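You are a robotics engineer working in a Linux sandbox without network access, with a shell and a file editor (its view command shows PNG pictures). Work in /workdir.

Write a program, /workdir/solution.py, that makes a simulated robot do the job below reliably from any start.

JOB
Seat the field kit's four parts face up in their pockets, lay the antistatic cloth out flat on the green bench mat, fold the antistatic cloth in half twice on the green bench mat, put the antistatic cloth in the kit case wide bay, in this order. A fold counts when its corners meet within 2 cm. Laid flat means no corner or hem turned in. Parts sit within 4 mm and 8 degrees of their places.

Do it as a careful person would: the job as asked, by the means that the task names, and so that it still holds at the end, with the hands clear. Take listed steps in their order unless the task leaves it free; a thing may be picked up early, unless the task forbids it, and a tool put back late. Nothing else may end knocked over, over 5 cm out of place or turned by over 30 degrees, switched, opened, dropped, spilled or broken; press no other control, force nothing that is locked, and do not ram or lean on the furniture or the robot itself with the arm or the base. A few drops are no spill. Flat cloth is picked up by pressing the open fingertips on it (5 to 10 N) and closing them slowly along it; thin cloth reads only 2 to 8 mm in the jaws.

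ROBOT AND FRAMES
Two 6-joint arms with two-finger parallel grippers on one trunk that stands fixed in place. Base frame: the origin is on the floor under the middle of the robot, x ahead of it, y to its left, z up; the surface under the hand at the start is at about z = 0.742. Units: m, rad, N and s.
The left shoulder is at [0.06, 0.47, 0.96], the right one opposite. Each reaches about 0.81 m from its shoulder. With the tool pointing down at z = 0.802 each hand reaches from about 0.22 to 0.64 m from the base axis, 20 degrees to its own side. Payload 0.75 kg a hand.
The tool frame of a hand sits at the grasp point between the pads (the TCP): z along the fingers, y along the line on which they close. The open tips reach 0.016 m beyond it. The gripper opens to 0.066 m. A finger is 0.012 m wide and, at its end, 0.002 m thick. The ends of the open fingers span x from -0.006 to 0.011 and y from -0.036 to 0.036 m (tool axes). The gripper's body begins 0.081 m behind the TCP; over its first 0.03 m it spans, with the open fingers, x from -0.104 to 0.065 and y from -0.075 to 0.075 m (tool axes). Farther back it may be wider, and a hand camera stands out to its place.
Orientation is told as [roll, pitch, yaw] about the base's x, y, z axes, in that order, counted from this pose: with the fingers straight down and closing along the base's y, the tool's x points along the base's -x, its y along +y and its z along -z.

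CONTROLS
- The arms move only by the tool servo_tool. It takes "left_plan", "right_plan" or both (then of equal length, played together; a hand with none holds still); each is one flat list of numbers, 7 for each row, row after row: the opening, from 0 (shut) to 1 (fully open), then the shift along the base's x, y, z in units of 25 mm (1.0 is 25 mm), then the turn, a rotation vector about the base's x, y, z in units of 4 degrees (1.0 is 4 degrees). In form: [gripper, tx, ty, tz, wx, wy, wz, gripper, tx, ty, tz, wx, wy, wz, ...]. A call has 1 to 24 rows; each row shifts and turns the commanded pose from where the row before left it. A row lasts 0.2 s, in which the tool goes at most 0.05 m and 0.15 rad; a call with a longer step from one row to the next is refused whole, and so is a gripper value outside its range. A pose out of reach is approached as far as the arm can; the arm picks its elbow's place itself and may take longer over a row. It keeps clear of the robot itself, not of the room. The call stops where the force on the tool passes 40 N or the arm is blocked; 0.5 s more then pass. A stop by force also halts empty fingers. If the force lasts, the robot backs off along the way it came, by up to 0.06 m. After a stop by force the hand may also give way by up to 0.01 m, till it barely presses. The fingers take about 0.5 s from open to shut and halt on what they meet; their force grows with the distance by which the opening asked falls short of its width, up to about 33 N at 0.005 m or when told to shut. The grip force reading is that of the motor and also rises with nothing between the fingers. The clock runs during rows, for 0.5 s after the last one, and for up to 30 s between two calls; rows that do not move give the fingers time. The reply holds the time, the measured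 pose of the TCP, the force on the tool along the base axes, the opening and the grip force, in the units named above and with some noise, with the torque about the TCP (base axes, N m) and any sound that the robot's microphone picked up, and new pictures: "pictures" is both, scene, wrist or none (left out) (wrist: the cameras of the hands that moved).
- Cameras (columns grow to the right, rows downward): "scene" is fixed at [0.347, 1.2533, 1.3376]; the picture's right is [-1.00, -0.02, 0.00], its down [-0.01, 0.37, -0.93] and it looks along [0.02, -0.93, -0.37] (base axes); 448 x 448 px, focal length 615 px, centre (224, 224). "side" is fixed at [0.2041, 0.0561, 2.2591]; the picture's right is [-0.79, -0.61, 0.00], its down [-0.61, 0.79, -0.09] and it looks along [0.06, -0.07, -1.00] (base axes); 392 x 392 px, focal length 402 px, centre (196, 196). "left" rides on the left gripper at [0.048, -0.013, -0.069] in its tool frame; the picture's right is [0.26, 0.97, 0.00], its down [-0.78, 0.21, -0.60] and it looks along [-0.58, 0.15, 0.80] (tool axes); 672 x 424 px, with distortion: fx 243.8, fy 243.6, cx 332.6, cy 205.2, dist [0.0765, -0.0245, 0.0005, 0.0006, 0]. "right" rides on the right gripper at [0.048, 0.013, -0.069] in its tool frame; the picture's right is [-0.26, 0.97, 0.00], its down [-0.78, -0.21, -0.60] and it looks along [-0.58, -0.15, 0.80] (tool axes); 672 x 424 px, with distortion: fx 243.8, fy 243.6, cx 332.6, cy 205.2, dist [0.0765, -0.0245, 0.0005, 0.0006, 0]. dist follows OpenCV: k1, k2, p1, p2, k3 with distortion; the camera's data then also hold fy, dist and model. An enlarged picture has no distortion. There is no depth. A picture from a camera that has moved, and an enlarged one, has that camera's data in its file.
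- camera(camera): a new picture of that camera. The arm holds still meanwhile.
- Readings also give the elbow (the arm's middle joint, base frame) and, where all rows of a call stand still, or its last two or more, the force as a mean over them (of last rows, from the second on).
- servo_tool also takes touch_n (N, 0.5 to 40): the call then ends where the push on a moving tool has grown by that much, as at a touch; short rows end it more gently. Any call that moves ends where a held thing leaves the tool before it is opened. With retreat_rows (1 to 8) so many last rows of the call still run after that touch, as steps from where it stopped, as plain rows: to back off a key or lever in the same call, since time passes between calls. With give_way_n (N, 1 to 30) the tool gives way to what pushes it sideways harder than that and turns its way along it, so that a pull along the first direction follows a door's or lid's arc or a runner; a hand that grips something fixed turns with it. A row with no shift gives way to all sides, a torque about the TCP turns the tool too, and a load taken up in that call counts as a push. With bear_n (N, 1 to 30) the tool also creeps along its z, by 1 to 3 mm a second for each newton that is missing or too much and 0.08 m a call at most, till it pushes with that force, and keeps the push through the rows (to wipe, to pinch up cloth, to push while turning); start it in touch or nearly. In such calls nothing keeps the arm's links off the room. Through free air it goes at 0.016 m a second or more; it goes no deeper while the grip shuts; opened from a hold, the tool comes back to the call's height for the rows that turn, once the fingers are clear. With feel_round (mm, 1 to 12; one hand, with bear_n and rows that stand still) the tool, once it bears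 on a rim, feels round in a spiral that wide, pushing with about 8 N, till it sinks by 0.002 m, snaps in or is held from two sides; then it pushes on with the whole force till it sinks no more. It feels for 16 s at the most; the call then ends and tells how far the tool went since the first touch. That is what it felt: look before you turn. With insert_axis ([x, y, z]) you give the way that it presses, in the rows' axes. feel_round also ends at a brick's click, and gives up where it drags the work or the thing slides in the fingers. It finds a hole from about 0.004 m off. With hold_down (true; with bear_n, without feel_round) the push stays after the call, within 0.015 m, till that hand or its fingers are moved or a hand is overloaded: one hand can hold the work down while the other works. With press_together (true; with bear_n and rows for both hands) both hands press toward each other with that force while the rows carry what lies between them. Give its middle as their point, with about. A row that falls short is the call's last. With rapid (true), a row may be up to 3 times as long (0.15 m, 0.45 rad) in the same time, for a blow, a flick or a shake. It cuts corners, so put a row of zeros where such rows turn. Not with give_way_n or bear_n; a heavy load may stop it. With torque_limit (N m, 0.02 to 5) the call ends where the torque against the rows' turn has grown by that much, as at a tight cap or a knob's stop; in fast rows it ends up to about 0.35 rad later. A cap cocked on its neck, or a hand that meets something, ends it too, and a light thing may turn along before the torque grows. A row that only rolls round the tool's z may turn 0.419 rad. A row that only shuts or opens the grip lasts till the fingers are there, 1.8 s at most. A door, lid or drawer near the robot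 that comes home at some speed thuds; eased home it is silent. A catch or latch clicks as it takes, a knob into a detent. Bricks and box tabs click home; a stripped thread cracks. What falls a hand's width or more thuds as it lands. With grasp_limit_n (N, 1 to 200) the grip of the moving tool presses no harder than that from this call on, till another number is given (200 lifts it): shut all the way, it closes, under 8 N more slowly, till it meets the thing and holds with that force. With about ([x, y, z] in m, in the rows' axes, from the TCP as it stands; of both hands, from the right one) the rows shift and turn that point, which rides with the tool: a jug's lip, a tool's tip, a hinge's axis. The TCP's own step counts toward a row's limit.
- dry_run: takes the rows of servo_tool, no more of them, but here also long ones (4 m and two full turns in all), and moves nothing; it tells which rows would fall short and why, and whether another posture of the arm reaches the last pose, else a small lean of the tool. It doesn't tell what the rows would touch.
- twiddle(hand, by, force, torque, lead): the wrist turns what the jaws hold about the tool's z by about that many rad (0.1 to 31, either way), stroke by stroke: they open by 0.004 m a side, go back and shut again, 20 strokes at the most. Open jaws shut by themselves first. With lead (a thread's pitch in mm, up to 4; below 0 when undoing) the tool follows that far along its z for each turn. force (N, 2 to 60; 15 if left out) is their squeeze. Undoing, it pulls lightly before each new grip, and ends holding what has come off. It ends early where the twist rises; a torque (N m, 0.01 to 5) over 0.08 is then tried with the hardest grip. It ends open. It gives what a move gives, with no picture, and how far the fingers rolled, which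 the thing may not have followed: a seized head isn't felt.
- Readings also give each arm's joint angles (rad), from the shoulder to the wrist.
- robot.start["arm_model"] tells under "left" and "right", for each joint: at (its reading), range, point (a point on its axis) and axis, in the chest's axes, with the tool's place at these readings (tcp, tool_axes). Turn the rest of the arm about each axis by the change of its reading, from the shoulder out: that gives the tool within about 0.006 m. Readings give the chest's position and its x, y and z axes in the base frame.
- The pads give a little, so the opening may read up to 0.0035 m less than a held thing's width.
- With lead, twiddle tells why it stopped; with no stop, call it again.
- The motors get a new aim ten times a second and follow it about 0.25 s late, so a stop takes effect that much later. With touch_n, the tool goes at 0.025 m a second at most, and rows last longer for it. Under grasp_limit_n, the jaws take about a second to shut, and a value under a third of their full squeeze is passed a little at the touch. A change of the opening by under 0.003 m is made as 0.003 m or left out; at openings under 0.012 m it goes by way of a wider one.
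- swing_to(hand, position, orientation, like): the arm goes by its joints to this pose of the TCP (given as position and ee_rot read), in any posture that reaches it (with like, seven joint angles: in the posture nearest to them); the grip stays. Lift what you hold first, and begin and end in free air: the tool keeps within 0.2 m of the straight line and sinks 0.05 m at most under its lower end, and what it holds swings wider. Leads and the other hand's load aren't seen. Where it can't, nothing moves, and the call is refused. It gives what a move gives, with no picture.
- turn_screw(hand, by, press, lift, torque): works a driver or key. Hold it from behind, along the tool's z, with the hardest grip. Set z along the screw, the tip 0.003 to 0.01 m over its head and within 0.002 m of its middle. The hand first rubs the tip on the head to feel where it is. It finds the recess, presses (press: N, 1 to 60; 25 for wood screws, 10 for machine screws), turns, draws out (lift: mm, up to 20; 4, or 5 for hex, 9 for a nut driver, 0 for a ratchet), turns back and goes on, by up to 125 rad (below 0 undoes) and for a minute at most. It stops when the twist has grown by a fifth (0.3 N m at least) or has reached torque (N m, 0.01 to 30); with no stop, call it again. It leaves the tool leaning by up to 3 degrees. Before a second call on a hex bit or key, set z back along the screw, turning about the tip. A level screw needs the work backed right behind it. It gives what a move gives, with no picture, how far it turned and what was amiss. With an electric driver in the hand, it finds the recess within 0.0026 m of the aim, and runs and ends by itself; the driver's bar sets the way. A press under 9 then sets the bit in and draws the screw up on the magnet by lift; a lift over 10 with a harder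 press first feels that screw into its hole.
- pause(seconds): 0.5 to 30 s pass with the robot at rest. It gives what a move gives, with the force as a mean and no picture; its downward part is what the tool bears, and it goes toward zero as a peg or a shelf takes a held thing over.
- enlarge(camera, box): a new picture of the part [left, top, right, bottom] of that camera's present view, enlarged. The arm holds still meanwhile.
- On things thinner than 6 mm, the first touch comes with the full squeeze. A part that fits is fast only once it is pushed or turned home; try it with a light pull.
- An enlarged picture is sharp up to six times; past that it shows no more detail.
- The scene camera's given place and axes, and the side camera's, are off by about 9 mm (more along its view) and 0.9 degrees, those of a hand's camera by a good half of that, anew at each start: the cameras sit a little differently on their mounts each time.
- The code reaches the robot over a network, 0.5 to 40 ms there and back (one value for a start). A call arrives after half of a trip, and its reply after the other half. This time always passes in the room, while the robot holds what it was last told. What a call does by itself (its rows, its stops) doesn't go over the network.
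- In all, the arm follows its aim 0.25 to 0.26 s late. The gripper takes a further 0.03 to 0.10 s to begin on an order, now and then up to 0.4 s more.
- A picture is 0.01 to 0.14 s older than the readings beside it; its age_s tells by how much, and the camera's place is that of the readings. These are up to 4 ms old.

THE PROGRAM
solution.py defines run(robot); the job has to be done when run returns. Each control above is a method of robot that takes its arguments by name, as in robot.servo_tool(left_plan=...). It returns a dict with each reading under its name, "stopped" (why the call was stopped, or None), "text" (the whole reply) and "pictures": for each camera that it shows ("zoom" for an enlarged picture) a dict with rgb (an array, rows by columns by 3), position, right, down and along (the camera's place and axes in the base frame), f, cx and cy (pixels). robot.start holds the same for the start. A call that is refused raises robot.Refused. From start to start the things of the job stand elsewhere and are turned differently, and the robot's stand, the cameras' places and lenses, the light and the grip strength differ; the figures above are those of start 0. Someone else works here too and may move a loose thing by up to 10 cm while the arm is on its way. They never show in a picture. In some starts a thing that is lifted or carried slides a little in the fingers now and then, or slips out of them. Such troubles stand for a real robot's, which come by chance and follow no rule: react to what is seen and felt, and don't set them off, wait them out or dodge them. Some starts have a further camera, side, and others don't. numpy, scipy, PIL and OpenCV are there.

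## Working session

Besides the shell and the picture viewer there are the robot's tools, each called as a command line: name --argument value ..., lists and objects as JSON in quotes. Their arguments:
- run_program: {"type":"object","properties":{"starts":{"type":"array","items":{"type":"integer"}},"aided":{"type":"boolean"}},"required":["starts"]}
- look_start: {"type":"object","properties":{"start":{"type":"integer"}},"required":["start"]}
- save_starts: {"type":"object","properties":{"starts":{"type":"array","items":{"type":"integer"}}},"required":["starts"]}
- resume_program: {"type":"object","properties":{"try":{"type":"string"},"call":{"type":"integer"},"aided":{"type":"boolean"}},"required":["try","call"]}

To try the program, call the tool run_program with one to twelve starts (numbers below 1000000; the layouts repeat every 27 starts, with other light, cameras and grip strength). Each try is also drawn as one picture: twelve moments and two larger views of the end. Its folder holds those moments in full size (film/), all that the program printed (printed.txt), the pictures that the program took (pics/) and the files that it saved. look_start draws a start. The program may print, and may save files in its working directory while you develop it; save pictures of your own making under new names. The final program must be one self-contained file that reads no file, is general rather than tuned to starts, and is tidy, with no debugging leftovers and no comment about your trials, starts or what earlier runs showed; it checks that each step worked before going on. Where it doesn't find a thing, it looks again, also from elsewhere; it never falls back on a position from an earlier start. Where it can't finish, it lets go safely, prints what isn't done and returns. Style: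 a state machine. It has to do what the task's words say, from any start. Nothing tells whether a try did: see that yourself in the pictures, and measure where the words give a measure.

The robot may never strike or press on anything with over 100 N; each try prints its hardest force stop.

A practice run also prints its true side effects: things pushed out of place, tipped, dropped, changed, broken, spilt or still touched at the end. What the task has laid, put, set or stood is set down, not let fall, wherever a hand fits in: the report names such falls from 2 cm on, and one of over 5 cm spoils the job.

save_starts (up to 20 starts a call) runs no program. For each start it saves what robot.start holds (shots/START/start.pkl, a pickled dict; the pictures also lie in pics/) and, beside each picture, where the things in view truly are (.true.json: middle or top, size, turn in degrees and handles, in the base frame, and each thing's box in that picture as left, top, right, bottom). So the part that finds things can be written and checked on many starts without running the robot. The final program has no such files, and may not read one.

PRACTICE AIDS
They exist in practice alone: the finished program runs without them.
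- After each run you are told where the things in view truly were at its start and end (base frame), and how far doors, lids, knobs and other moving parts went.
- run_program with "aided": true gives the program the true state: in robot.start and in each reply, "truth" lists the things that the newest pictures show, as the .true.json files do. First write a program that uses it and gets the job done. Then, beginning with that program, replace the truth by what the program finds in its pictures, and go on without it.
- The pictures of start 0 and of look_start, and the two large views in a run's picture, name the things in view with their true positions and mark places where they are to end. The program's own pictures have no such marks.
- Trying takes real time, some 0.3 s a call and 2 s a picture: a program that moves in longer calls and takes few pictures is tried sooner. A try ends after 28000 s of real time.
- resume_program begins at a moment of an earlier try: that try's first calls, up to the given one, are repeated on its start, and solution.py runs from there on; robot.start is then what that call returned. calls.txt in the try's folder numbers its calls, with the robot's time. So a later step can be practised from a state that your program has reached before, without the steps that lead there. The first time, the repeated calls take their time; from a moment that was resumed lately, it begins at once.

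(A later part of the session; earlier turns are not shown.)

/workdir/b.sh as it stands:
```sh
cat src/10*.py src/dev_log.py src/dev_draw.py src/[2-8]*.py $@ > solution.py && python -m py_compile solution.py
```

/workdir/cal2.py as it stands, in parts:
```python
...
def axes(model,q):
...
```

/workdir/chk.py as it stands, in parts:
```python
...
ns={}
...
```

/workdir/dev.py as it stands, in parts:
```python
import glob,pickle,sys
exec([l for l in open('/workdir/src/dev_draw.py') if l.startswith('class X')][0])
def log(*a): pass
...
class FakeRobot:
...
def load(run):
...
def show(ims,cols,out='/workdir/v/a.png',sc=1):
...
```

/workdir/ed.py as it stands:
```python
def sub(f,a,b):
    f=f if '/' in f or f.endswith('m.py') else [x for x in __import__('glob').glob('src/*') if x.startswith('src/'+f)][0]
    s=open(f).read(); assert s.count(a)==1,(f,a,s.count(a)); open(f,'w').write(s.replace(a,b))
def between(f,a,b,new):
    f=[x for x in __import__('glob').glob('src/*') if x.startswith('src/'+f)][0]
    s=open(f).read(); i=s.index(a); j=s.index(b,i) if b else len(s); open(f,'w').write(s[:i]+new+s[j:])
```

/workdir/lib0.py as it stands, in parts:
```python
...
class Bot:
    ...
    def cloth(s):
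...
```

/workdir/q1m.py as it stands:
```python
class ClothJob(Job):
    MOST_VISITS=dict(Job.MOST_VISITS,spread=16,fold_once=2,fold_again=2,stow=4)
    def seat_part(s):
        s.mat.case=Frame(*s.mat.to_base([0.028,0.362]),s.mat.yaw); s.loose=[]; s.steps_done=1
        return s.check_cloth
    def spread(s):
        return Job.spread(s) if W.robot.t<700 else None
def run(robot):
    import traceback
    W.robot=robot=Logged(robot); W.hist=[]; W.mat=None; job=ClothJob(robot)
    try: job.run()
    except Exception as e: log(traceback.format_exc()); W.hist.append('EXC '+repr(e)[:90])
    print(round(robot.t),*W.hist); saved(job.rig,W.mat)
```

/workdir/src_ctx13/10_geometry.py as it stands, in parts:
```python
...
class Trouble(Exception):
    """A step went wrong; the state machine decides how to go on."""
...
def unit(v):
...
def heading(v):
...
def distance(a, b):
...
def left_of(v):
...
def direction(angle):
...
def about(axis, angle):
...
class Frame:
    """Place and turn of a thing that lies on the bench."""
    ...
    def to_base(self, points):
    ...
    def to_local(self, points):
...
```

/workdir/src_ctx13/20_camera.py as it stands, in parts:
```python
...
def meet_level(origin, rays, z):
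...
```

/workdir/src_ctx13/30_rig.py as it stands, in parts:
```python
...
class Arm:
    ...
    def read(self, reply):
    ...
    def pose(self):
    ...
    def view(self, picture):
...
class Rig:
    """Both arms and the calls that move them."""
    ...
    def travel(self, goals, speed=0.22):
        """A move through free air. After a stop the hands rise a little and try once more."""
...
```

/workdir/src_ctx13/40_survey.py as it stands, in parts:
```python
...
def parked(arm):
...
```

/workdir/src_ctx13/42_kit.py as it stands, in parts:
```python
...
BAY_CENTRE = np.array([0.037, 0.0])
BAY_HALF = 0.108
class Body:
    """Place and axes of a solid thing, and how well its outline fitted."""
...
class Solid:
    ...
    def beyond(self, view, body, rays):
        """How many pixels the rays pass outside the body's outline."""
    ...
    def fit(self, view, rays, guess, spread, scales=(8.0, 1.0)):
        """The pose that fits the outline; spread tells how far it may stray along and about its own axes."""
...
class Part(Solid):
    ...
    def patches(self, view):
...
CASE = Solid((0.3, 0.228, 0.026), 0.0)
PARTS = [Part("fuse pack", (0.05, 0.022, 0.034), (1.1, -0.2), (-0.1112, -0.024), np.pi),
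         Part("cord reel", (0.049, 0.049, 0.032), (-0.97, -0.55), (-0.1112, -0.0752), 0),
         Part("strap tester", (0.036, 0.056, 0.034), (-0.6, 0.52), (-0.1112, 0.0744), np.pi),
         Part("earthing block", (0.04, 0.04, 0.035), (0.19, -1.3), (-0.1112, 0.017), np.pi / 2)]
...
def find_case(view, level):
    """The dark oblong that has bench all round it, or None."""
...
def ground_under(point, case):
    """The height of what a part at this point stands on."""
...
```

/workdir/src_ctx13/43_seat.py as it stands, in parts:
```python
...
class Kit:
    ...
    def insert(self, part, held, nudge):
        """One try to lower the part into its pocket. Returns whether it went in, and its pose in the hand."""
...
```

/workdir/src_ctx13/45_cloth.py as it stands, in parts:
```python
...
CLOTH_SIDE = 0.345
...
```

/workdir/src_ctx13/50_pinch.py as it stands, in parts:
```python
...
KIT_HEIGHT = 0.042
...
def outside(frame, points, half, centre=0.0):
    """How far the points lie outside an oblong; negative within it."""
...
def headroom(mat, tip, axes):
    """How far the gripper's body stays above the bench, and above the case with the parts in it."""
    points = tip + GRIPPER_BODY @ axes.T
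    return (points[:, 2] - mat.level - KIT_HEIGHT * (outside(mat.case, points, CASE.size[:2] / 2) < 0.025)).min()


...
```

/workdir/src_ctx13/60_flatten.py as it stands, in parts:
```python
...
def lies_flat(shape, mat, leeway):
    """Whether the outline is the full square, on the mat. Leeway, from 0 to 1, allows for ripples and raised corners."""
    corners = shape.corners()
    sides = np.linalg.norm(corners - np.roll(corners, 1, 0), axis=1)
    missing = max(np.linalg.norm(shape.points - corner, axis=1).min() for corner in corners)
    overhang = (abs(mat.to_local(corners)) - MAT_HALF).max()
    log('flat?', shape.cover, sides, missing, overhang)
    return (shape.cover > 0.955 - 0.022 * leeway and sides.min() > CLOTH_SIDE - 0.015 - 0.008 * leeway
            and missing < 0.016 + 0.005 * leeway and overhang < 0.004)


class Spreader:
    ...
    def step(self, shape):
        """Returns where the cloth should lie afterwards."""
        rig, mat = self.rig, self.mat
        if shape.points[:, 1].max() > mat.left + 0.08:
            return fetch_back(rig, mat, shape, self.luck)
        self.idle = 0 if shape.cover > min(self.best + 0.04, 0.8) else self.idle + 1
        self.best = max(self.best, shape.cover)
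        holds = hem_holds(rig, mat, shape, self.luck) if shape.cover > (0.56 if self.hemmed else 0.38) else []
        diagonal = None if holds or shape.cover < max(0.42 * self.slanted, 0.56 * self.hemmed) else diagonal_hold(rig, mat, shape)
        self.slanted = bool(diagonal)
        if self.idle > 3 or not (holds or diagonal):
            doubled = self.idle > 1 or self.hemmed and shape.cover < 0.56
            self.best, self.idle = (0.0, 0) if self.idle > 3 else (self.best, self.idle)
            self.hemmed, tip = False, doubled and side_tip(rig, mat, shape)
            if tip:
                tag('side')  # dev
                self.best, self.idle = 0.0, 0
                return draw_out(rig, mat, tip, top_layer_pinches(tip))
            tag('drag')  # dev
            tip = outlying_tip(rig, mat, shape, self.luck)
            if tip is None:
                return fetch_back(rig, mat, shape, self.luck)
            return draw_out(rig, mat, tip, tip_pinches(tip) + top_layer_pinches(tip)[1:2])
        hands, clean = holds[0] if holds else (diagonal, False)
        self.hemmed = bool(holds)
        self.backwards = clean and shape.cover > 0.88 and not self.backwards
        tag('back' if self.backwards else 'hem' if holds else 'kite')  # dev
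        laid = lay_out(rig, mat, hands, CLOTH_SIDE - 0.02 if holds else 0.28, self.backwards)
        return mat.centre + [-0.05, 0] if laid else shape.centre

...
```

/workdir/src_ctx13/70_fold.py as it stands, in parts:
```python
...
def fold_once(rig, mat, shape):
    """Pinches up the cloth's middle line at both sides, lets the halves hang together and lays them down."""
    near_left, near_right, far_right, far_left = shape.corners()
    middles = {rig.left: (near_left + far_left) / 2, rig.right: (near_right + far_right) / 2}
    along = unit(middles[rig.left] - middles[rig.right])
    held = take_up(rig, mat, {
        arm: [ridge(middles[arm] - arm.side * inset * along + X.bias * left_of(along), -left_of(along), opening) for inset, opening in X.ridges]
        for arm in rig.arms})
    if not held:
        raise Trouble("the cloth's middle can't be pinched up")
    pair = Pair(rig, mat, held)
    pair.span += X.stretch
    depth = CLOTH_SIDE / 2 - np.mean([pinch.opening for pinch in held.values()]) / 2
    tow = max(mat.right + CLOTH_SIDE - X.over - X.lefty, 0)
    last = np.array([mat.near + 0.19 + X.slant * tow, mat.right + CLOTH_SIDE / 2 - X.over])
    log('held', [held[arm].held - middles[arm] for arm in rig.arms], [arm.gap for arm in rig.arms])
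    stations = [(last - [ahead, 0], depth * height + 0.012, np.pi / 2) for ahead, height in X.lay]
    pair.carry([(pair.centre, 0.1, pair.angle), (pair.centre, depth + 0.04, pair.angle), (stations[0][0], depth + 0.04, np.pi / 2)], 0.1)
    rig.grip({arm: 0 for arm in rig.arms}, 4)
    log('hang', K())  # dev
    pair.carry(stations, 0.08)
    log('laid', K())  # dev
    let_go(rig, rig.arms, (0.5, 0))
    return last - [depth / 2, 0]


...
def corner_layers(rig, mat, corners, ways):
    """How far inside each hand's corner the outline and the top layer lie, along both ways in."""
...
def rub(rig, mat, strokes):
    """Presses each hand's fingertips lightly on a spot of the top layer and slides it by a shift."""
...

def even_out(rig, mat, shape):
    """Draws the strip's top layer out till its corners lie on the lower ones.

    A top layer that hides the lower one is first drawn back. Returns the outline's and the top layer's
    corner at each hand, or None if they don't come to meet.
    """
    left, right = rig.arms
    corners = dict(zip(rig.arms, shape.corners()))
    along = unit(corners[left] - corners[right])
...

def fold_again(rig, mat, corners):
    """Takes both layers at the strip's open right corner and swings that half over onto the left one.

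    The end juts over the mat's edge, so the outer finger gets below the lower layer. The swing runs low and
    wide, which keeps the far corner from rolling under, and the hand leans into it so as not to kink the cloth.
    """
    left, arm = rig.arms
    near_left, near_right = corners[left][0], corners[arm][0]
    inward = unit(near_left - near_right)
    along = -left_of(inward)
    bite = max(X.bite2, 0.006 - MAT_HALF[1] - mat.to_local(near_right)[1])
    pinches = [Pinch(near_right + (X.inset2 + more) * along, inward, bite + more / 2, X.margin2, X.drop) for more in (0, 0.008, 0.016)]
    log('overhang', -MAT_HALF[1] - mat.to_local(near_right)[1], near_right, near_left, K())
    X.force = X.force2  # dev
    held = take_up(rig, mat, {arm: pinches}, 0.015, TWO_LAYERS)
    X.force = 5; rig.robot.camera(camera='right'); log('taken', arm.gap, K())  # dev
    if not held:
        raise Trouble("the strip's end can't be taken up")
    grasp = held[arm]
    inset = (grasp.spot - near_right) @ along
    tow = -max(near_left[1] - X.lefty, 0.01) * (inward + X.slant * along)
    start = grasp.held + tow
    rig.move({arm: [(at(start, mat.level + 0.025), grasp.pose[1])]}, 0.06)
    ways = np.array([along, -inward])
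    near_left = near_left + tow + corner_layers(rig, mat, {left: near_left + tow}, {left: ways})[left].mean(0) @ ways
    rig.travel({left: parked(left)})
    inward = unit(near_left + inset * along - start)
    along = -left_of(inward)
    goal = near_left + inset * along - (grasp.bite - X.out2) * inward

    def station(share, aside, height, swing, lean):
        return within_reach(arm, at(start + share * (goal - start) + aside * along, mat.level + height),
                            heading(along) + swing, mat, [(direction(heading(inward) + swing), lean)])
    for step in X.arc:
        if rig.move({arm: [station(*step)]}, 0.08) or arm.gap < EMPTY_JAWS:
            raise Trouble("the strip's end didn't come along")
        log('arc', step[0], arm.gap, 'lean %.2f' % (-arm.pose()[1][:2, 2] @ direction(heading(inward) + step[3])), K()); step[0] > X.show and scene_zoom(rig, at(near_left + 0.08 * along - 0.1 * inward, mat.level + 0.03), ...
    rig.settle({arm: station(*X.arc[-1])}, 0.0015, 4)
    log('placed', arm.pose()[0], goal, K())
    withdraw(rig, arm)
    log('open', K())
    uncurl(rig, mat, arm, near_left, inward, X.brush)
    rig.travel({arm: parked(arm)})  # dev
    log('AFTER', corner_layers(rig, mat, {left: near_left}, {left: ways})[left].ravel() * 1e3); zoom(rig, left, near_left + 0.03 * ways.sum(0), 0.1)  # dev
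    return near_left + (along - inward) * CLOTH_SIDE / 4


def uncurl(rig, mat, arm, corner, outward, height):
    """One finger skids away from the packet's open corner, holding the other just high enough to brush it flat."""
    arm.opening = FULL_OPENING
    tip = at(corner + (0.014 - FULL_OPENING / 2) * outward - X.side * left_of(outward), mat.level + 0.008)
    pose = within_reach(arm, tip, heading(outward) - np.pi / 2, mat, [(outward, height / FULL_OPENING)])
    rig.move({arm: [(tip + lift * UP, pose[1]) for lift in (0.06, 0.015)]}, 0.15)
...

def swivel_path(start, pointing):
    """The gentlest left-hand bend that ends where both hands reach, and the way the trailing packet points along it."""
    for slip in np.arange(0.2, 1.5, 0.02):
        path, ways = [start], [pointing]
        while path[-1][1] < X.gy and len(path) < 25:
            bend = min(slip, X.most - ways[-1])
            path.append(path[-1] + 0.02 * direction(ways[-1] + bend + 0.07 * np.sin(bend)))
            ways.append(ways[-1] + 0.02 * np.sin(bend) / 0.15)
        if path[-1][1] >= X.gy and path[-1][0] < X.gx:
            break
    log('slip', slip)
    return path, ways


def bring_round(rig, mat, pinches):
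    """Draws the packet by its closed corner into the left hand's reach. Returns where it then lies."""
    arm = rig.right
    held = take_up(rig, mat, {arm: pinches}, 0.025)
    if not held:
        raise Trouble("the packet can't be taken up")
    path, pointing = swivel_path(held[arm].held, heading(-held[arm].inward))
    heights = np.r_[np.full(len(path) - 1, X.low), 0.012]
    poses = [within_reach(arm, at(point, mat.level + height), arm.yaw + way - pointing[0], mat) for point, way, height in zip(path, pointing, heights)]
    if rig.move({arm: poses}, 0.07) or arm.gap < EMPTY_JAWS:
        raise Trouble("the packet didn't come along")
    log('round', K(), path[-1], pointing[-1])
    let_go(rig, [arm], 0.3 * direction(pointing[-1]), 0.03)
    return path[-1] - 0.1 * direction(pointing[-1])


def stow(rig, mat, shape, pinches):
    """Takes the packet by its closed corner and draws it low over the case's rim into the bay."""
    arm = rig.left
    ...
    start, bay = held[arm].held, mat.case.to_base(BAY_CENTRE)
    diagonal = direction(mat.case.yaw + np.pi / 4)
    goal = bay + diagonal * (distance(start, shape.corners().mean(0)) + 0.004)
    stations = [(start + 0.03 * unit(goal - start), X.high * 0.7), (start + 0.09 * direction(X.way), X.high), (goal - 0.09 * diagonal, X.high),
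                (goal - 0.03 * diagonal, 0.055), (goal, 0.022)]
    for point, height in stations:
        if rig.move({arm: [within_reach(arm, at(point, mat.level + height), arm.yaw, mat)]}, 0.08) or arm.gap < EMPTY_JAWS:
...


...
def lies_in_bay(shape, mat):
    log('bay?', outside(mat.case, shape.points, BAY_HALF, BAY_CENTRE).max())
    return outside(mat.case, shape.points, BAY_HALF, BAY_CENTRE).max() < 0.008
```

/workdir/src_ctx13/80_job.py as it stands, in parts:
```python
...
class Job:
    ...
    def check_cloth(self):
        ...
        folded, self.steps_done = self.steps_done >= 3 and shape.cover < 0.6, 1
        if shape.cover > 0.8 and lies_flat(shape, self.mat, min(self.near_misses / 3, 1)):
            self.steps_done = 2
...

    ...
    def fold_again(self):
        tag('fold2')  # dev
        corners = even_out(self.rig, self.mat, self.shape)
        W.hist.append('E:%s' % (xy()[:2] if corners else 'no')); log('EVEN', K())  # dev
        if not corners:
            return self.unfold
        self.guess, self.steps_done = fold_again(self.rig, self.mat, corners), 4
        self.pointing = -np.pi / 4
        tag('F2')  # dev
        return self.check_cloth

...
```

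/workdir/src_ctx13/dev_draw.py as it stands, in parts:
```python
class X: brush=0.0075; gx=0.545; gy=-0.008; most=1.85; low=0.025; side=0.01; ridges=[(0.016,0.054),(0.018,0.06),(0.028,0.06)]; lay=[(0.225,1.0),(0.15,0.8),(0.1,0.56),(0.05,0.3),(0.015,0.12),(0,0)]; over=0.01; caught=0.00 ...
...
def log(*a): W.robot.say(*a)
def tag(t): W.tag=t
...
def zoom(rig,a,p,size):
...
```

```bash
cd /workdir && cat > /tmp/e1.py <<'E'
import sys; sys.path.insert(0,'/workdir')
from ed import *
# left-only even out after the tow
between('70','def even_out','def fold_again','''def even_out(rig, mat, corners, along):
    """Draws the strip's top layer out till it lies on the lower one at the given hands' corners.

    A top layer that hides the lower one is first drawn back. Returns the outline's and the top layer's
    corner at each hand, or None if they don't come to meet.
    """
    up, both = -left_of(along), len(corners) == 2
    ways = {arm: np.array([up, -arm.side * along]) for arm in corners}
    uncoverings = {arm: 2 for arm in corners}
    for _ in range(9):
        found = corner_layers(rig, mat, corners, ways)
        short, inset = ({arm: np.diff(found[arm][:, way])[0] for arm in corners} for way in (0, 1))
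        slant = both * sum(arm.side * short[arm] for arm in corners)
        aside = both * (-1.15 * sum(arm.side * inset[arm] for arm in corners) - X.aside)
        for arm in corners:
            arm.yaw = heading(ways[arm].sum(0))
        hidden = [arm for arm in corners if short[arm] < 0.0035 and uncoverings[arm] > 0]
        if hidden:
            rub(rig, mat, {arm: (corners[arm] + [0.115, 0.035] @ ways[arm], 0.01 * up) for arm in hidden})
            uncoverings = {arm: uncoverings[arm] - (arm in hidden) for arm in corners}
        elif max(short.values()) < (X.even if both else 0.011) and abs(aside) < X.even2:
            return {arm: corners[arm] + found[arm] @ ways[arm] for arm in corners}
        else:
            pulls = {arm: 0.85 * max(short[arm] - X.shy, 0) + 0.15 * arm.side * slant for arm in corners}
            rub(rig, mat, {arm: (corners[arm] + (found[arm][1] + 0.03) @ ways[arm], (arm.side * 0.001 - aside) * along - pulls[arm] * up)
                           for arm in corners})
            uncoverings = {arm: int(np.hypot(pulls[arm], aside) > 0.011) for arm in corners}
    return None


''')
sub('70','''    ways = np.array([along, -inward])
    near_left = near_left + tow + corner_layers(rig, mat, {left: near_left + tow}, {left: ways})[left].mean(0) @ ways
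    rig.travel({left: parked(left)})
''','''    evened = even_out(rig, mat, {left: near_left + tow}, inward)
    if not evened:
        raise Trouble("the strip's layers have shifted")
    near_left = evened[left].mean(0)
    rig.travel({left: parked(left)})
''')
sub('70','''    rig.travel({arm: parked(arm)})  # dev
    log('AFTER', corner_layers(rig, mat, {left: near_left}, {left: ways})[left].ravel() * 1e3); zoom(rig, left, near_left + 0.03 * ways.sum(0), 0.1)  # dev
    return near_left + (along - inward) * CLOTH_SIDE / 4
''','''    rig.travel({arm: parked(arm)})
    return near_left, np.array([along, -inward])


def corners_meet(rig, mat, corner, ways):
    """Whether the packet's top layer reaches its open corner."""
    rim, top = corner_layers(rig, mat, {rig.left: corner}, {rig.left: ways})[rig.left]
    log('AFTER', np.r_[rim, top] * 1e3); zoom(rig, rig.left, corner + 0.03 * ways.sum(0), 0.1)  # dev
    return distance(rim, top) < 0.024
''')
sub('70','''keeps the far corner from rolling under, and the hand leans into it so as not to kink the cloth.
''','''keeps the far corner from rolling under, and the hand leans into it so as not to kink the cloth.
    Returns the packet's open corner and the ways along its edges from there.
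''')
sub('80','''        corners = even_out(self.rig, self.mat, self.shape)
''','''        rig, mat = self.rig, self.mat
        left, right = self.shape.corners()[:2]
        corners = even_out(rig, mat, {rig.left: left, rig.right: right}, unit(left - right))
''')
sub('80','''        self.guess, self.steps_done = fold_again(self.rig, self.mat, corners), 4
        self.pointing = -np.pi / 4
        tag('F2')  # dev
''','''        corner, ways = fold_again(rig, mat, corners)
        self.guess, self.pointing = corner + ways.sum(0) * CLOTH_SIDE / 4, -np.pi / 4
        tag('F2')  # dev
        if corners_meet(rig, mat, corner, ways):
            self.steps_done = 4
''')
# swivel
between('70','def swivel_path','def bring_round','''def swivel_path(mat, start, pointing):
    """The gentlest left-hand bend that ends where both hands reach, and the way the trailing packet points along it."""
    last_y = min(0.03, mat.left - 0.06)
    for slip in np.arange(0.2, 1.5, 0.02):
        path, ways = [start], [pointing]
        while path[-1][1] < last_y and len(path) < 50:
            bend = min(slip, X.most - ways[-1])
            path.append(path[-1] + 0.01 * direction(ways[-1] + bend + 0.035 * np.sin(bend)))
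            ways.append(ways[-1] + 0.01 * np.sin(bend) / 0.15)
        if path[-1][1] >= last_y and path[-1][0] < 0.555 + 0.6 * last_y:
            break
    log('slip', slip)
    return path, ways


''')
sub('70','swivel_path(held[arm].held,','swivel_path(mat, held[arm].held,')
sub('70','mat.near + 0.19 + X.slant','mat.near + 0.178 + X.slant')
sub('50','''    return (points[:, 2] - mat.level - KIT_HEIGHT * (outside(mat.case, points, CASE.size[:2] / 2) < 0.025)).min()
''','''    over_case = outside(mat.case, points, CASE.size[:2] / 2) < 0.025
    over_parts = mat.case.to_local(points)[:, 0] < BAY_CENTRE[0] - BAY_HALF + 0.01
    return (points[:, 2] - mat.level - over_case * np.where(over_parts, KIT_HEIGHT, CASE.size[2])).min()
''')
between('70','''    stations = [(start + 0.03 * unit''','''    for point, height in stations''','''    last_leg = direction(mat.case.yaw + 0.6)
    bend = goal - 0.12 * last_leg
    stations = [(start + 0.04 * direction(1.4), 0.07), (bend - 0.05 * direction(1.3), X.high), (bend, X.high),
                (goal - 0.03 * last_leg, 0.055), (goal, 0.022)]
''')
sub('70','''    log('bay?', outside(mat.case, shape.points, BAY_HALF, BAY_CENTRE).max())
    return outside(mat.case, shape.points, BAY_HALF, BAY_CENTRE).max() < 0.008
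''','''    beyond = outside(mat.case, shape.points, BAY_HALF, BAY_CENTRE)
    log('bay?', beyond.max(), np.mean(beyond < 0.002))
    return np.mean(beyond < 0.002) > 0.85
''')
sub('60','''missing < 0.016 + 0.005 * leeway''','''missing < 0.011 + 0.01 * leeway''')
sub('80','min(self.near_misses / 3, 1)','min(self.near_misses / 6, 1)')
E
python /tmp/e1.py && sh b.sh q1m.py && python chk.py; ls -d runs/0[45]* | cut -d_ -f1 | sort | uniq -c | tail -22 | tr '\n' ' '; grep -l "seat?" runs/*/log.txt | tr '\n' ' '
```

```text
undefined resumed in run
unused: ['glance', 'guarded', 'peek', 'run']
X missing set()
      1 runs/040       1 runs/041       1 runs/042       1 runs/043       1 runs/044       1 runs/045       6 runs/046       1 runs/047       5 runs/048       1 runs/049       6 runs/050       8 runs/051       1 runs/052      10 runs/053       1 runs/054       1 runs/055       1 runs/056      12 runs/057       1 runs/058       1 runs/059 runs/049_start5/log.txt runs/050_start16/log.txt runs/050_start20/log.txt runs/050_start26/log.txt runs/050_start3/log.txt runs/050_start5/log.txt runs/050_start7/log.txt runs/051_start1/log.txt runs/051_start13/log.txt runs/051_start17/log.txt runs/051_start2/log.txt runs/051_start4/log.txt runs/051_start6/log.txt runs/051_start8/log.txt 
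```

```bash
cd /workdir && cat > sw.py <<'E'
from dev import *
import re
# sw.py RUN starts : packet heading through the stow
for st in sys.argv[2:]:
    run='%s_start%s'%(sys.argv[1],st); L,extra=pickle.load(open('runs/%s/log.pkl'%run,'rb')); out=[]; case=None
    for n,kw,r in L:
        for t in r.get('truth') or []:
            if t['name']=='kit case': case=t
    rig=Rig(FakeRobot(dict(L[0][2]))); rig.left.offsets=extra['left'][0]
    for l in open('runs/%s/log.txt'%run):
        w=l.split()
        if len(w)>3 and (w[2]=='stow' or w[2:4] in(['RES','ST'],['RES','BR'])) and '[[' in l:
            k=np.array(eval(re.search(r'\[\[.*?\]\]',l).group(0))); m=k.mean(0)
            if w[2]=='stow':
                rig.left.read(L[int(w[0])][2]); g=rig.left.pose()[0]*1e3-[0,0,742]
                out.append('G%d,%d,%d K%d,%d,%d %d°'%(*g,*m,np.degrees(heading(g-m))))
            else: out.append('%s K%d,%d,%d'%(w[3],*m))
    bay=Frame(*case['centre'][:2],np.radians(case['yaw']+180)).to_base(BAY_CENTRE)*1e3 if case else (0,0)
    print(st,'bay %d,%d |'%tuple(bay),' | '.join(out))
E
python sw.py 075 6 16 19 1 11 12 8 9 20 4
```

```text
6 bay 565,272 | BR K455,-183,4 | G556,19,67 K469,-154,4 63° | G601,65,103 K501,-76,4 54° | G564,268,109 K518,106,3 74° | G605,310,64 K504,164,31 55° | G626,331,23 K497,169,7 51° | ST K497,169,7
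16 bay 615,272 | BR K458,-185,6 | G569,15,68 K483,-151,5 62° | G610,64,104 K529,-74,4 59° | G611,266,105 K563,108,2 73° | G657,309,63 K558,163,23 56° | G674,329,21 K558,165,10 54° | ST K558,165,10
19 bay 565,272 | BR K446,-172,3 | G547,26,64 K460,-133,4 61° | G594,72,103 K500,-46,4 51° | G558,266,108 K500,122,9 68° | G598,310,65 K478,174,5 48° | G619,329,22 K481,187,5 45° | ST K481,187,5
1 bay 565,272 | BR K454,-187,5 | G557,32,68 K474,-149,5 65° | G600,78,100 K514,-75,5 60° | G562,279,109 K524,103,2 77° | G600,325,61 K515,162,32 62° | G621,347,20 K509,167,8 57° | ST K509,167,8
11 bay 565,272 | BR K458,-172,3 | G555,36,69 K475,-133,4 64° | G596,86,104 K510,-57,3 59° | G564,267,106 K527,101,2 77° | G611,309,64 K513,160,32 56° | G630,329,23 K510,165,13 53° | ST K510,165,13
12 bay 565,222 | BR K441,-169,6 | G552,26,70 K453,-137,7 58° | G593,73,101 K484,-65,7 51° | G559,222,108 K492,62,7 67° | G598,265,62 K480,118,19 51° | G618,285,21 K481,133,8 48° | ST K481,133,8
8 bay 565,272 | BR K481,-154,8 | G557,44,73 K500,-121,8 70° | G598,91,101 K536,-52,7 66° | G564,264,108 K541,105,9 81° | G605,308,62 K531,170,31 61° | G627,327,23 K529,175,21 56° | ST K529,175,21
9 bay 565,222 | BR K483,-179,6 | G563,26,69 K508,-143,6 71° | G604,75,100 K552,-71,6 70° | G563,209,108 K554,56,8 86° | G605,252,64 K543,114,39 65° | G626,273,23 K540,117,30 61° | ST K539,117,30
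20 bay 566,222 | BR K458,-166,8 | G562,43,69 K488,-121,11 65° | G602,90,102 K537,-50,10 65° | G569,224,106 K542,67,7 79° | G611,265,65 K517,115,19 58° | G632,284,22 K516,122,10 54° | ST K517,123,9
4 bay 565,272 | BR K462,-186,4 | G548,17,72 K483,-160,5 69° | G590,63,96 K519,-94,5 65° | G560,262,112 K537,89,4 82° | G600,303,63 K531,142,39 66° | G623,326,22 K525,159,34 59° | ST K525,160,34 | G628,349,73 K529,199,6 56° | G676,395,100 K581,263,6 53° | G562,265,103 K579,256,6 151° | G605,308,65 K579,256,6 62° | G630,330,24 K579,257,6 55° | ST K579,256,7 | ST K343,-42,1
```

```bash
cd /workdir && cat > /tmp/e1.py <<'E'
import sys; sys.path.insert(0,'/workdir')
from ed import *
between('70','''    diagonal = direction(mat.case.yaw + np.pi / 4)''','''    for point, height in stations''','''    diagonal, last_leg = direction(mat.case.yaw + 0.85), direction(mat.case.yaw + 0.6)
    goal = bay + diagonal * (distance(start, shape.corners().mean(0)) + 0.005)
    bend = goal - 0.1 * last_leg
    stations = [(start + 0.04 * direction(1.4), 0.07), (bend - 0.05 * direction(1.3), X.high), (bend, X.high)]
    if distance(start, goal) < 0.15:
        stations = [(start, 0.05)]
    stations += [(goal - 0.03 * last_leg, 0.055), (goal, 0.022)]
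''')
sub('70','''    return np.mean(beyond < 0.002) > 0.85
''','''    return np.mean(beyond < 0.002) > 0.85 or distance(shape.centre, mat.case.to_base(BAY_CENTRE)) < 0.02
''')
E
python /tmp/e1.py && sh b.sh q1m.py; for s in 10 13 17; do echo == $s; ls runs/051_start$s/; grep -v "^[0-9]* t[0-9]* \(down\|crept\|sight\)" runs/051_start$s/log.txt | cut -c1-170 | head -40; done
```

```text
== 10
calls.txt
film
film.png
log.pkl
log.txt
pics
printed.txt
solution.py
0 t0 STATE calibrate
40 t37 mat [ 0.4963 -0.0837  0.0154] 0.7436
40 t37 STATE seat_part
43 t41 case 4662.5303 [0.5186 0.2783 0.7532] 0.0067 0.5981 148
46 t45 close fuse pack [ 6.9246 -7.8518  0.7539] 0.6789 85 0.0039 0.022
49 t46 close fuse pack [0.2386 0.743  0.2204] 0.9711 48 0.0039 0.022
57 t53 gripped [-1.0415  0.5831 -0.8455] 0.0218 0.022
245 t198 TROUBLE the fuse pack won't go into its pocket
249 t209 STOP stopped in row 4 (left hand): the held thing left the tool; the commanded pose is now the measured one
250 t209 STATE seat_part
253 t213 case 3493.2832 [0.5348 0.4216 0.7542] 0.3811 1.3963 92
268 t226 close fuse pack [-2.531  -9.2079  0.0671] 2.4513 5 0.0033 0.022
268 t226 TROUBLE the fuse pack isn't where it was
270 t228 STATE seat_part
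273 t231 case 4067.001 [0.5267 0.4185 0.7538] 0.3842 0.9824 128
291 t247 TROUBLE the case or a part isn't to be seen
293 t249 STATE seat_part
296 t252 case 4267.917 [0.5261 0.4184 0.7537] 0.3825 1.1539 128
314 t266 TROUBLE the case or a part isn't to be seen
316 t269 STATE seat_part
319 t271 case 4158.9453 [0.5262 0.418  0.7536] 0.3815 1.1328 133
337 t286 TROUBLE the case or a part isn't to be seen
339 t289 STATE seat_part
342 t291 case 4245.708 [0.526  0.4182 0.7538] 0.3817 1.1797 128
360 t306 TROUBLE the case or a part isn't to be seen
362 t308 STATE seat_part
365 t311 case 4131.467 [0.5258 0.4182 0.7536] 0.3832 1.1728 135
383 t326 TROUBLE the case or a part isn't to be seen
385 t328 STATE seat_part
388 t331 case 4091.2383 [0.5262 0.4182 0.7538] 0.3817 1.216 128
406 t346 TROUBLE the case or a part isn't to be seen
408 t348 STATE seat_part
411 t350 case 4129.2275 [0.5258 0.4183 0.7538] 0.3833 1.1135 136
429 t366 TROUBLE the case or a part isn't to be seen
431 t368 STATE seat_part
434 t370 case 4259.4873 [0.5262 0.4181 0.7536] 0.3819 1.2274 127
452 t385 TROUBLE the case or a part isn't to be seen
454 t387 STATE seat_part
457 t390 case 4058.878 [0.5259 0.4183 0.7537] 0.3821 1.1703 128
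475 t404 TROUBLE the case or a part isn't to be seen
== 13
calls.txt
film
film.png
log.pkl
log.txt
pics
printed.txt
solution.py
0 t0 STATE calibrate
40 t37 mat [ 0.5037 -0.0846  0.0105] 0.7426
40 t37 STATE seat_part
43 t41 case 4851.665 [0.5265 0.277  0.7528] 0.0071 0.5743 157
46 t45 close fuse pack [ 1.3141 -0.9128 -0.4326] 0.2685 99 0.0032 0.022
49 t46 close fuse pack [-0.1041 -0.5036 -0.5323] 0.1641 122 0.0033 0.022
53 t50 gripped [-0.5202  0.2412  0.665 ] 0.021 0.022
90 t81 TRUE [-0.8, -0.0, 0.0, 0.0, 0.0]
90 t81 seat? fuse pack [-1.1794  0.2266  0.8294] -0.4209 3.1565 0.3126 125
90 t81 STATE seat_part
93 t84 case 4740.206 [0.5272 0.2769 0.7523] 0.0085 0.5576 163
96 t87 close cord reel [ 2.3471 -1.5752 -1.0114] 0.4484 107 0.004 0.049
99 t89 close cord reel [ 0.0256 -0.3841 -1.1494] 0.5375 131 0.004 0.049
105 t94 gripped [-0.834  -1.6936 -0.6655] 0.0465 0.049
107 t98 STOP stopped in row 7 (left hand): the held thing left the tool; the commanded pose is now the measured one
108 t98 TROUBLE the cord reel slipped out of the fingers
110 t102 STATE seat_part
113 t104 case 4820.9297 [0.5269 0.277  0.7526] 0.0082 0.5203 160
116 t108 close cord reel [4.3115 1.9899 0.0489] 0.9793 80 0.004 0.049
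119 t109 close cord reel [-0.0525 -0.0752  0.6535] 1.0513 102 0.004 0.049
126 t116 gripped [-0.52    1.8276 -0.3314] 0.0475 0.049
289 t240 TROUBLE the cord reel won't go into its pocket
293 t248 STATE seat_part
296 t251 case 4790.5957 [0.5269 0.277  0.7524] 0.009 0.5362 167
299 t254 close cord reel [4.9634 2.2531 0.1026] 0.9748 82 0.004 0.049
302 t256 close cord reel [-0.4051 -0.0786  0.8098] 1.0659 102 0.004 0.049
308 t262 gripped [-0.3282  0.2099  0.1118] 0.0476 0.049
489 t400 TROUBLE the cord reel won't go into its pocket
493 t408 STATE seat_part
496 t411 case 4773.2393 [0.5272 0.277  0.7524] 0.0072 0.5083 165
499 t415 close cord reel [ 4.8978  2.3779 -0.026 ] 0.9684 80 0.0039 0.049
502 t417 close cord reel [-0.5073  0.2467  0.6915] 1.0108 106 0.0039 0.049
506 t421 gripped [-0.7595  0.9732 -1.0233] 0.0477 0.049
667 t544 TROUBLE the cord reel won't go into its pocket
671 t552 STATE seat_part
674 t555 case 4746.6074 [0.5272 0.2769 0.7522] 0.0081 0.5376 165
677 t558 close cord reel [5.1825 2.3302 0.05  ] 0.9806 78 0.004 0.049
680 t560 close cord reel [-0.6278 -0.0118  0.9707] 1.0645 105 0.004 0.049
684 t565 gripped [-0.3819  0.2132 -0.8979] 0.0477 0.049
860 t699 TROUBLE the cord reel won't go into its pocket
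== 17
calls.txt
film
film.png
log.pkl
log.txt
m01.png
m02.png
m03.png
m04.png
m05.png
m06.png
m07.png
m08.png
m09.png
m10.png
m11.png
pics
printed.txt
solution.py
0 t0 STATE calibrate
40 t36 mat [ 0.5064 -0.094  -0.006 ] 0.7437
40 t36 STATE seat_part
43 t41 case 4765.6855 [0.5368 0.2675 0.7536] -0.012 0.4753 147
46 t44 close fuse pack [ 3.7348 -5.0286  0.2913] 0.1865 107 0.0039 0.022
49 t46 close fuse pack [-0.058   0.1095  0.2588] 0.401 137 0.0039 0.022
57 t52 gripped [-0.9219 -0.7863 -0.5861] 0.021 0.022
78 t71 TRUE [0.2, -0.0, 0.0, 1.0, 0.0]
78 t71 seat? fuse pack [-1.194   1.0888 -0.7449] -0.2752 3.0153 0.2898 124
78 t71 STATE seat_part
81 t74 case 4680.378 [0.5376 0.2677 0.7532] -0.0111 0.515 156
84 t77 close cord reel [ 2.565  -2.8796 -1.854 ] 0.4631 105 0.004 0.049
87 t78 close cord reel [-0.0921 -0.1834 -2.0262] 0.4591 135 0.004 0.049
94 t86 gripped [-1.4996  1.2156 -1.8763] 0.0476 0.049
118 t105 TRUE [1.2, 0.2, 0.0, 0.0, 0.0]
118 t105 seat? cord reel [-1.949   0.9941  1.1523] 0.0 8.4012 0.5318 132
118 t105 STATE seat_part
121 t108 case 4338.2793 [0.5376 0.2677 0.7529] -0.0098 0.5632 160
124 t113 close strap tester [25.6037 -3.3363 -0.6391] 0.8373 74 0.0036 0.056
127 t114 close strap tester [-1.6552  0.8312  0.8231] 0.4977 137 0.0035 0.056
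131 t119 gripped [-0.7553  0.6855 -1.3235] 0.0552 0.056
153 t138 TRUE [-0.8, 0.6, 0.0, 1.0, 0.0]
153 t138 seat? strap tester [-2.8528  0.5084  2.7814] 0.6995 7.5611 0.4968 155
153 t138 STATE seat_part
156 t141 case 4316.5215 [0.5378 0.2677 0.7527] -0.0114 0.5406 161
159 t145 close earthing block [ 0.5077 -2.9245  0.1975] 0.1659 122 0.0039 0.04
162 t146 close earthing block [0.283  0.1501 0.0912] 0.1901 154 0.0039 0.04
167 t151 gripped [-0.4684 -0.7171 -1.5548] 0.0391 0.04
192 t172 TRUE [-0.8, -0.0, 2.0, 0.0, 0.0]
192 t172 seat? earthing block [-2.8382  0.3026  0.4141] 0.6028 8.8776 0.7068 121
192 t172 STATE check_kit
195 t174 seat? fuse pack [-0.9436  0.0986  1.5173] -0.2462 0.5474 0.181 143
195 t174 seat? cord reel [ 0.1371 -0.0904  2.6336] 0.0 0.2727 0.1494 156
195 t174 seat? strap tester [-1.0545  7.6793  6.5051] 0.124 1.6769 0.4566 103
195 t174 seat? earthing block [-0.0853  3.2628 -1.936 ] 0.584 4.153 0.2298 149
198 t176 seat? strap tester [-1.1388  1.5383  7.2425] -0.4811 3.3156 0.2832 180
198 t176 KIT [[-0.8, -1.0, 0.0, 0.0, 0.0], [1.2, 0.2, 0.0, 0.0, 0.0], [-0.8, 0.6, 0.0, 0.0, 0.0], [-0.8, -0.0, 2.0, 0.0, 0.0]]
198 t176 STATE seat_part
201 t178 case 4099.5254 [0.5378 0.2678 0.7528] -0.0125 0.5177 160
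204 t183 close strap tester [-0.1563 -5.1931 -2.1147] 0.974 107 0.0004 0.036
```

```bash
cd /workdir && cat > t.py <<'E'
from dev import *
ims=[]
for run,ids,box in(('051_start10',(43,46),None),('051_start13',(96,99,116,119),1)):
    L,rig,V,extra=load(run)
    for i in ids:
        im=V[i].rgb
        ims.append(im[::-1,::-1] if not box else cv2.resize(im[110:290,230:450][::-1,::-1],(335,274),interpolation=cv2.INTER_CUBIC))
show([ims[0],ims[1],np.hstack(ims[2:4]),np.hstack(ims[4:6])],2)
E
python t.py; python - <<'E'
import json,glob,collections
c=collections.Counter()
for s in range(27):
    f=glob.glob(f'/workdir/shots/{s}/pics/*true.json'); names=set()
    for x in f:
        d=json.load(open(x)); d=d if isinstance(d,list) else d.get('things',d)
        names|={t['name'] for t in d}
    c.update(names)
print(c)
E
```

```text
Counter({'earthing block': 27, 'kit case': 27, 'strap tester': 27, 'fuse pack': 27, 'cord reel': 27, 'kit case wide bay': 27, 'antistatic cloth': 27, 'green bench mat': 27})
```

View /workdir/v/a.png

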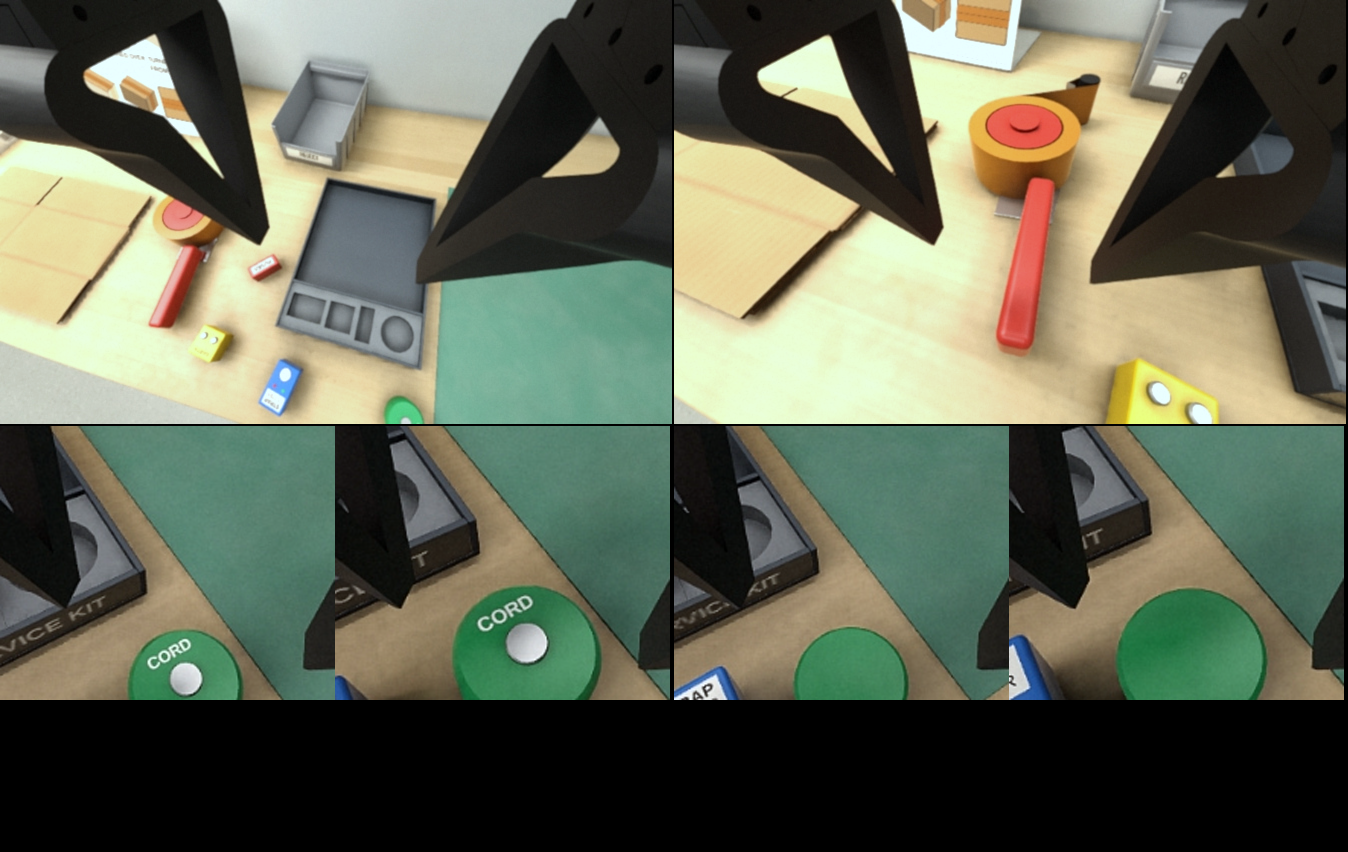

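```bash
cd /workdir && cat pk.py | head -40; cat kq.py | head -30; grep -l " case " runs/*/log.txt | cut -d/ -f2 | tr '\n' ' '
```

```text
from seq import *
import os
R=lambda im: cv2.resize(np.float32(im),(300,190),interpolation=cv2.INTER_AREA)
rows=[]
for run in sys.argv[1:]:
    kseq([run],7,0.72); rows.append(cv2.imread('v/b.png'))
    L,rig,V,ex=load(run)
    z=[i for i,(n,kw,r) in enumerate(L) if n=='enlarge' and kw['camera']=='scene'][:3]
    if z: show([R(L[i][2]['pictures']['zoom']['rgb'][60:-100]) for i in z],3); rows.append(cv2.imread('v/a.png'))
w=max(r.shape[1] for r in rows); cv2.imwrite('v/a.png',np.vstack([cv2.copyMakeBorder(x,0,0,0,w-x.shape[1],0) for x in rows]))
from dev import *
ims=[]
for run in sys.argv[1:]:
    L,rig,V,ex=load(run); a=rig.right
    ids=[i for i,(n,kw,r) in enumerate(L) if n=='servo_tool' and 'right' in r['pictures']]; out=[]
    for i in ids:
        r=L[i][2]; p=r['pictures']['right']; a.read(r); v=View(p,*a.eye(a.joints_at(p))); q=v.pixels(a.pose()[0]).astype(int)
        ims.append(cv2.resize(v.rgb[max(q[1]-110,0):q[1]+70,q[0]-110:q[0]+110]*1.4,None,fx=1.1,fy=1.1,interpolation=cv2.INTER_CUBIC))
        tip,ax=a.pose(); f=[tip+s*ax[:,1]*a.gap/2 for s in(1,-1)]
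        out.append('g%.0f y%.0f/%.0f z%.1f/%.1f F%.0f'%(a.gap*1e3,f[0][1]*1e3,f[1][1]*1e3,f[0][2]*1e3-742,f[1][2]*1e3-742,r['right_force'][2]))
    print(*out,sep=' | ')
show(ims,4)
048_start16 048_start20 048_start3 048_start5 048_start7 049_start5 050_start16 050_start20 050_start26 050_start3 050_start5 050_start7 051_start1 051_start10 051_start13 051_start17 051_start2 051_start4 051_start6 051_start8 
```

```bash
cd /workdir && cat > pc.py <<'E'
from dev import *
import re
def cands(view,part,case):
    for patch in part.patches(view):
        point=case.position
        for _ in range(2): point=meet_level(view.position,view.axes@patch.middle,ground_under(point,case)+part.size[2]/2)
        if distance(point,case.position)>0.45: continue
        body=min([part.fit(view,patch.rays,Body(point,about(2,yaw)),np.array([0.02,0.02,0.003,0.01,0.01,1.0]),(2.0,)) for yaw in np.arange(0,part.period+0.01,0.8)],key=lambda b:b.misfit)
        yield patch,body
for run in sys.argv[1:]:
    L,rig,V,extra=load(run); i=int(re.search(r'(\d+) t\d+ case ',open('runs/%s/log.txt'%run).read()).group(1)); v=V[i]
    T={}
    for n,kw,r in L[:i+1]: T.update({t['name']:t for t in r.get('truth') or []})
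    case=find_case(v,0.74); out=[]
    for part in PARTS:
        for patch,b in cands(v,part,case):
            ok=part.name in T and distance(b.position,T[part.name]['centre'])<0.025
            if ok or b.misfit<2.2: out.append('%s%s %.2f/%d/%d m%d x%.0f'%('' if ok else '!',part.name[0],b.misfit,b.support,len(patch.rays),len(patch.marks),part.beyond(v,b,patch.rays).max()))
    print(run[2:3],run[9:],' | '.join(out))
E
python pc.py $(grep -l " case " runs/05[01]*/log.txt | cut -d/ -f2)
```

```text
0 16 !f 1.46/36/61 m1 x50 | f 0.55/65/65 m165 x1 | !f 0.40/33/33 m0 x1 | c 0.27/41/41 m0 x1 | s 0.36/72/72 m396 x1 | e 0.24/107/108 m109 x1 | !e 1.05/21/27 m0 x1
0 20 !f 2.01/46/125 m7 x43 | !f 1.00/47/59 m0 x8 | f 0.47/95/95 m359 x1 | c 0.15/41/41 m85 x0 | s 0.33/118/118 m458 x1 | !e 1.66/31/59 m0 x27 | e 0.35/115/115 m103 x0
0 26 !f 1.33/50/81 m392 x49 | f 0.35/52/53 m248 x1 | c 0.60/91/96 m222 x0 | s 0.49/95/95 m415 x1 | e 0.27/65/67 m189 x1 | !e 0.91/19/23 m0 x1
0 3 !f 1.11/65/89 m46 x42 | f 0.42/58/60 m126 x1 | s 0.30/120/120 m423 x1 | e 0.41/115/115 m96 x1 | !e 0.15/19/19 m0 x0
0 5 !f 1.60/58/112 m5 x47 | f 0.63/35/37 m104 x2 | c 0.51/113/113 m202 x-0 | s 0.35/116/117 m569 x0 | e 0.35/87/87 m143 x1 | !e 0.61/31/32 m0 x1
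0 7 !f 1.38/50/80 m117 x50 | f 0.38/87/89 m339 x1 | !f 0.80/30/36 m0 x5 | c 0.23/73/73 m195 x0 | s 0.35/111/111 m442 x1 | e 0.32/62/62 m158 x1 | !e 1.42/22/36 m0 x2
1 1 !f 1.50/25/44 m60 x50 | !f 1.10/52/69 m0 x10 | f 0.45/52/53 m100 x1 | c 0.16/40/40 m77 x0 | s 0.35/129/129 m441 x1 | e 0.30/106/106 m126 x0 | !e 0.99/22/30 m5 x3 | !e 1.20/18/26 m0 x2
1 10 !f 1.45/45/83 m416 x49 | !f 0.90/21/24 m0 x3 | f 0.80/33/40 m1 x1 | c 0.22/58/58 m64 x0 | s 0.60/90/92 m268 x0 | e 0.52/55/59 m116 x1 | !e 0.88/33/38 m0 x1
1 13 !f 1.53/78/141 m3 x49 | f 0.41/94/95 m370 x1 | !f 0.59/44/47 m0 x3 | c 0.25/66/66 m186 x0 | s 0.36/97/97 m411 x1 | e 0.23/104/104 m99 x0 | !e 1.48/17/28 m0 x3
1 17 !f 1.68/47/102 m0 x47 | !f 0.91/48/58 m0 x7 | f 0.47/69/71 m337 x0 | c 0.36/79/79 m206 x0 | s 0.80/80/94 m127 x1 | !s 0.94/22/26 m11 x2 | e 0.40/57/58 m74 x0 | !e 1.36/22/33 m0 x1 | !e 1.55/8/16 m0 x4
1 2 !f 1.51/61/110 m29 x45 | f 0.36/63/63 m291 x1 | c 0.18/93/93 m195 x0 | s 0.42/121/121 m439 x1 | e 0.34/106/106 m86 x1
1 4 !f 1.43/71/120 m15 x44 | f 0.30/71/71 m229 x1 | c 0.41/110/110 m172 x0 | s 0.31/111/111 m475 x1 | e 0.18/60/60 m57 x0 | !e 0.20/17/17 m0 x0
1 6 !f 2.14/41/133 m12 x30 | f 0.28/86/86 m345 x1 | !f 0.29/29/29 m0 x0 | c 0.20/15/15 m0 x0 | s 0.22/115/115 m427 x1 | !e 1.72/31/63 m0 x20 | e 0.25/74/74 m63 x0
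1 8 !f 1.61/67/123 m12 x47 | !f 1.03/50/61 m0 x8 | f 0.66/46/53 m181 x3 | c 0.19/50/50 m8 x0 | s 0.24/117/117 m435 x1 | e 0.32/110/111 m94 x1 | !e 0.93/22/29 m0 x4 | !e 0.70/23/26 m0 x3
```

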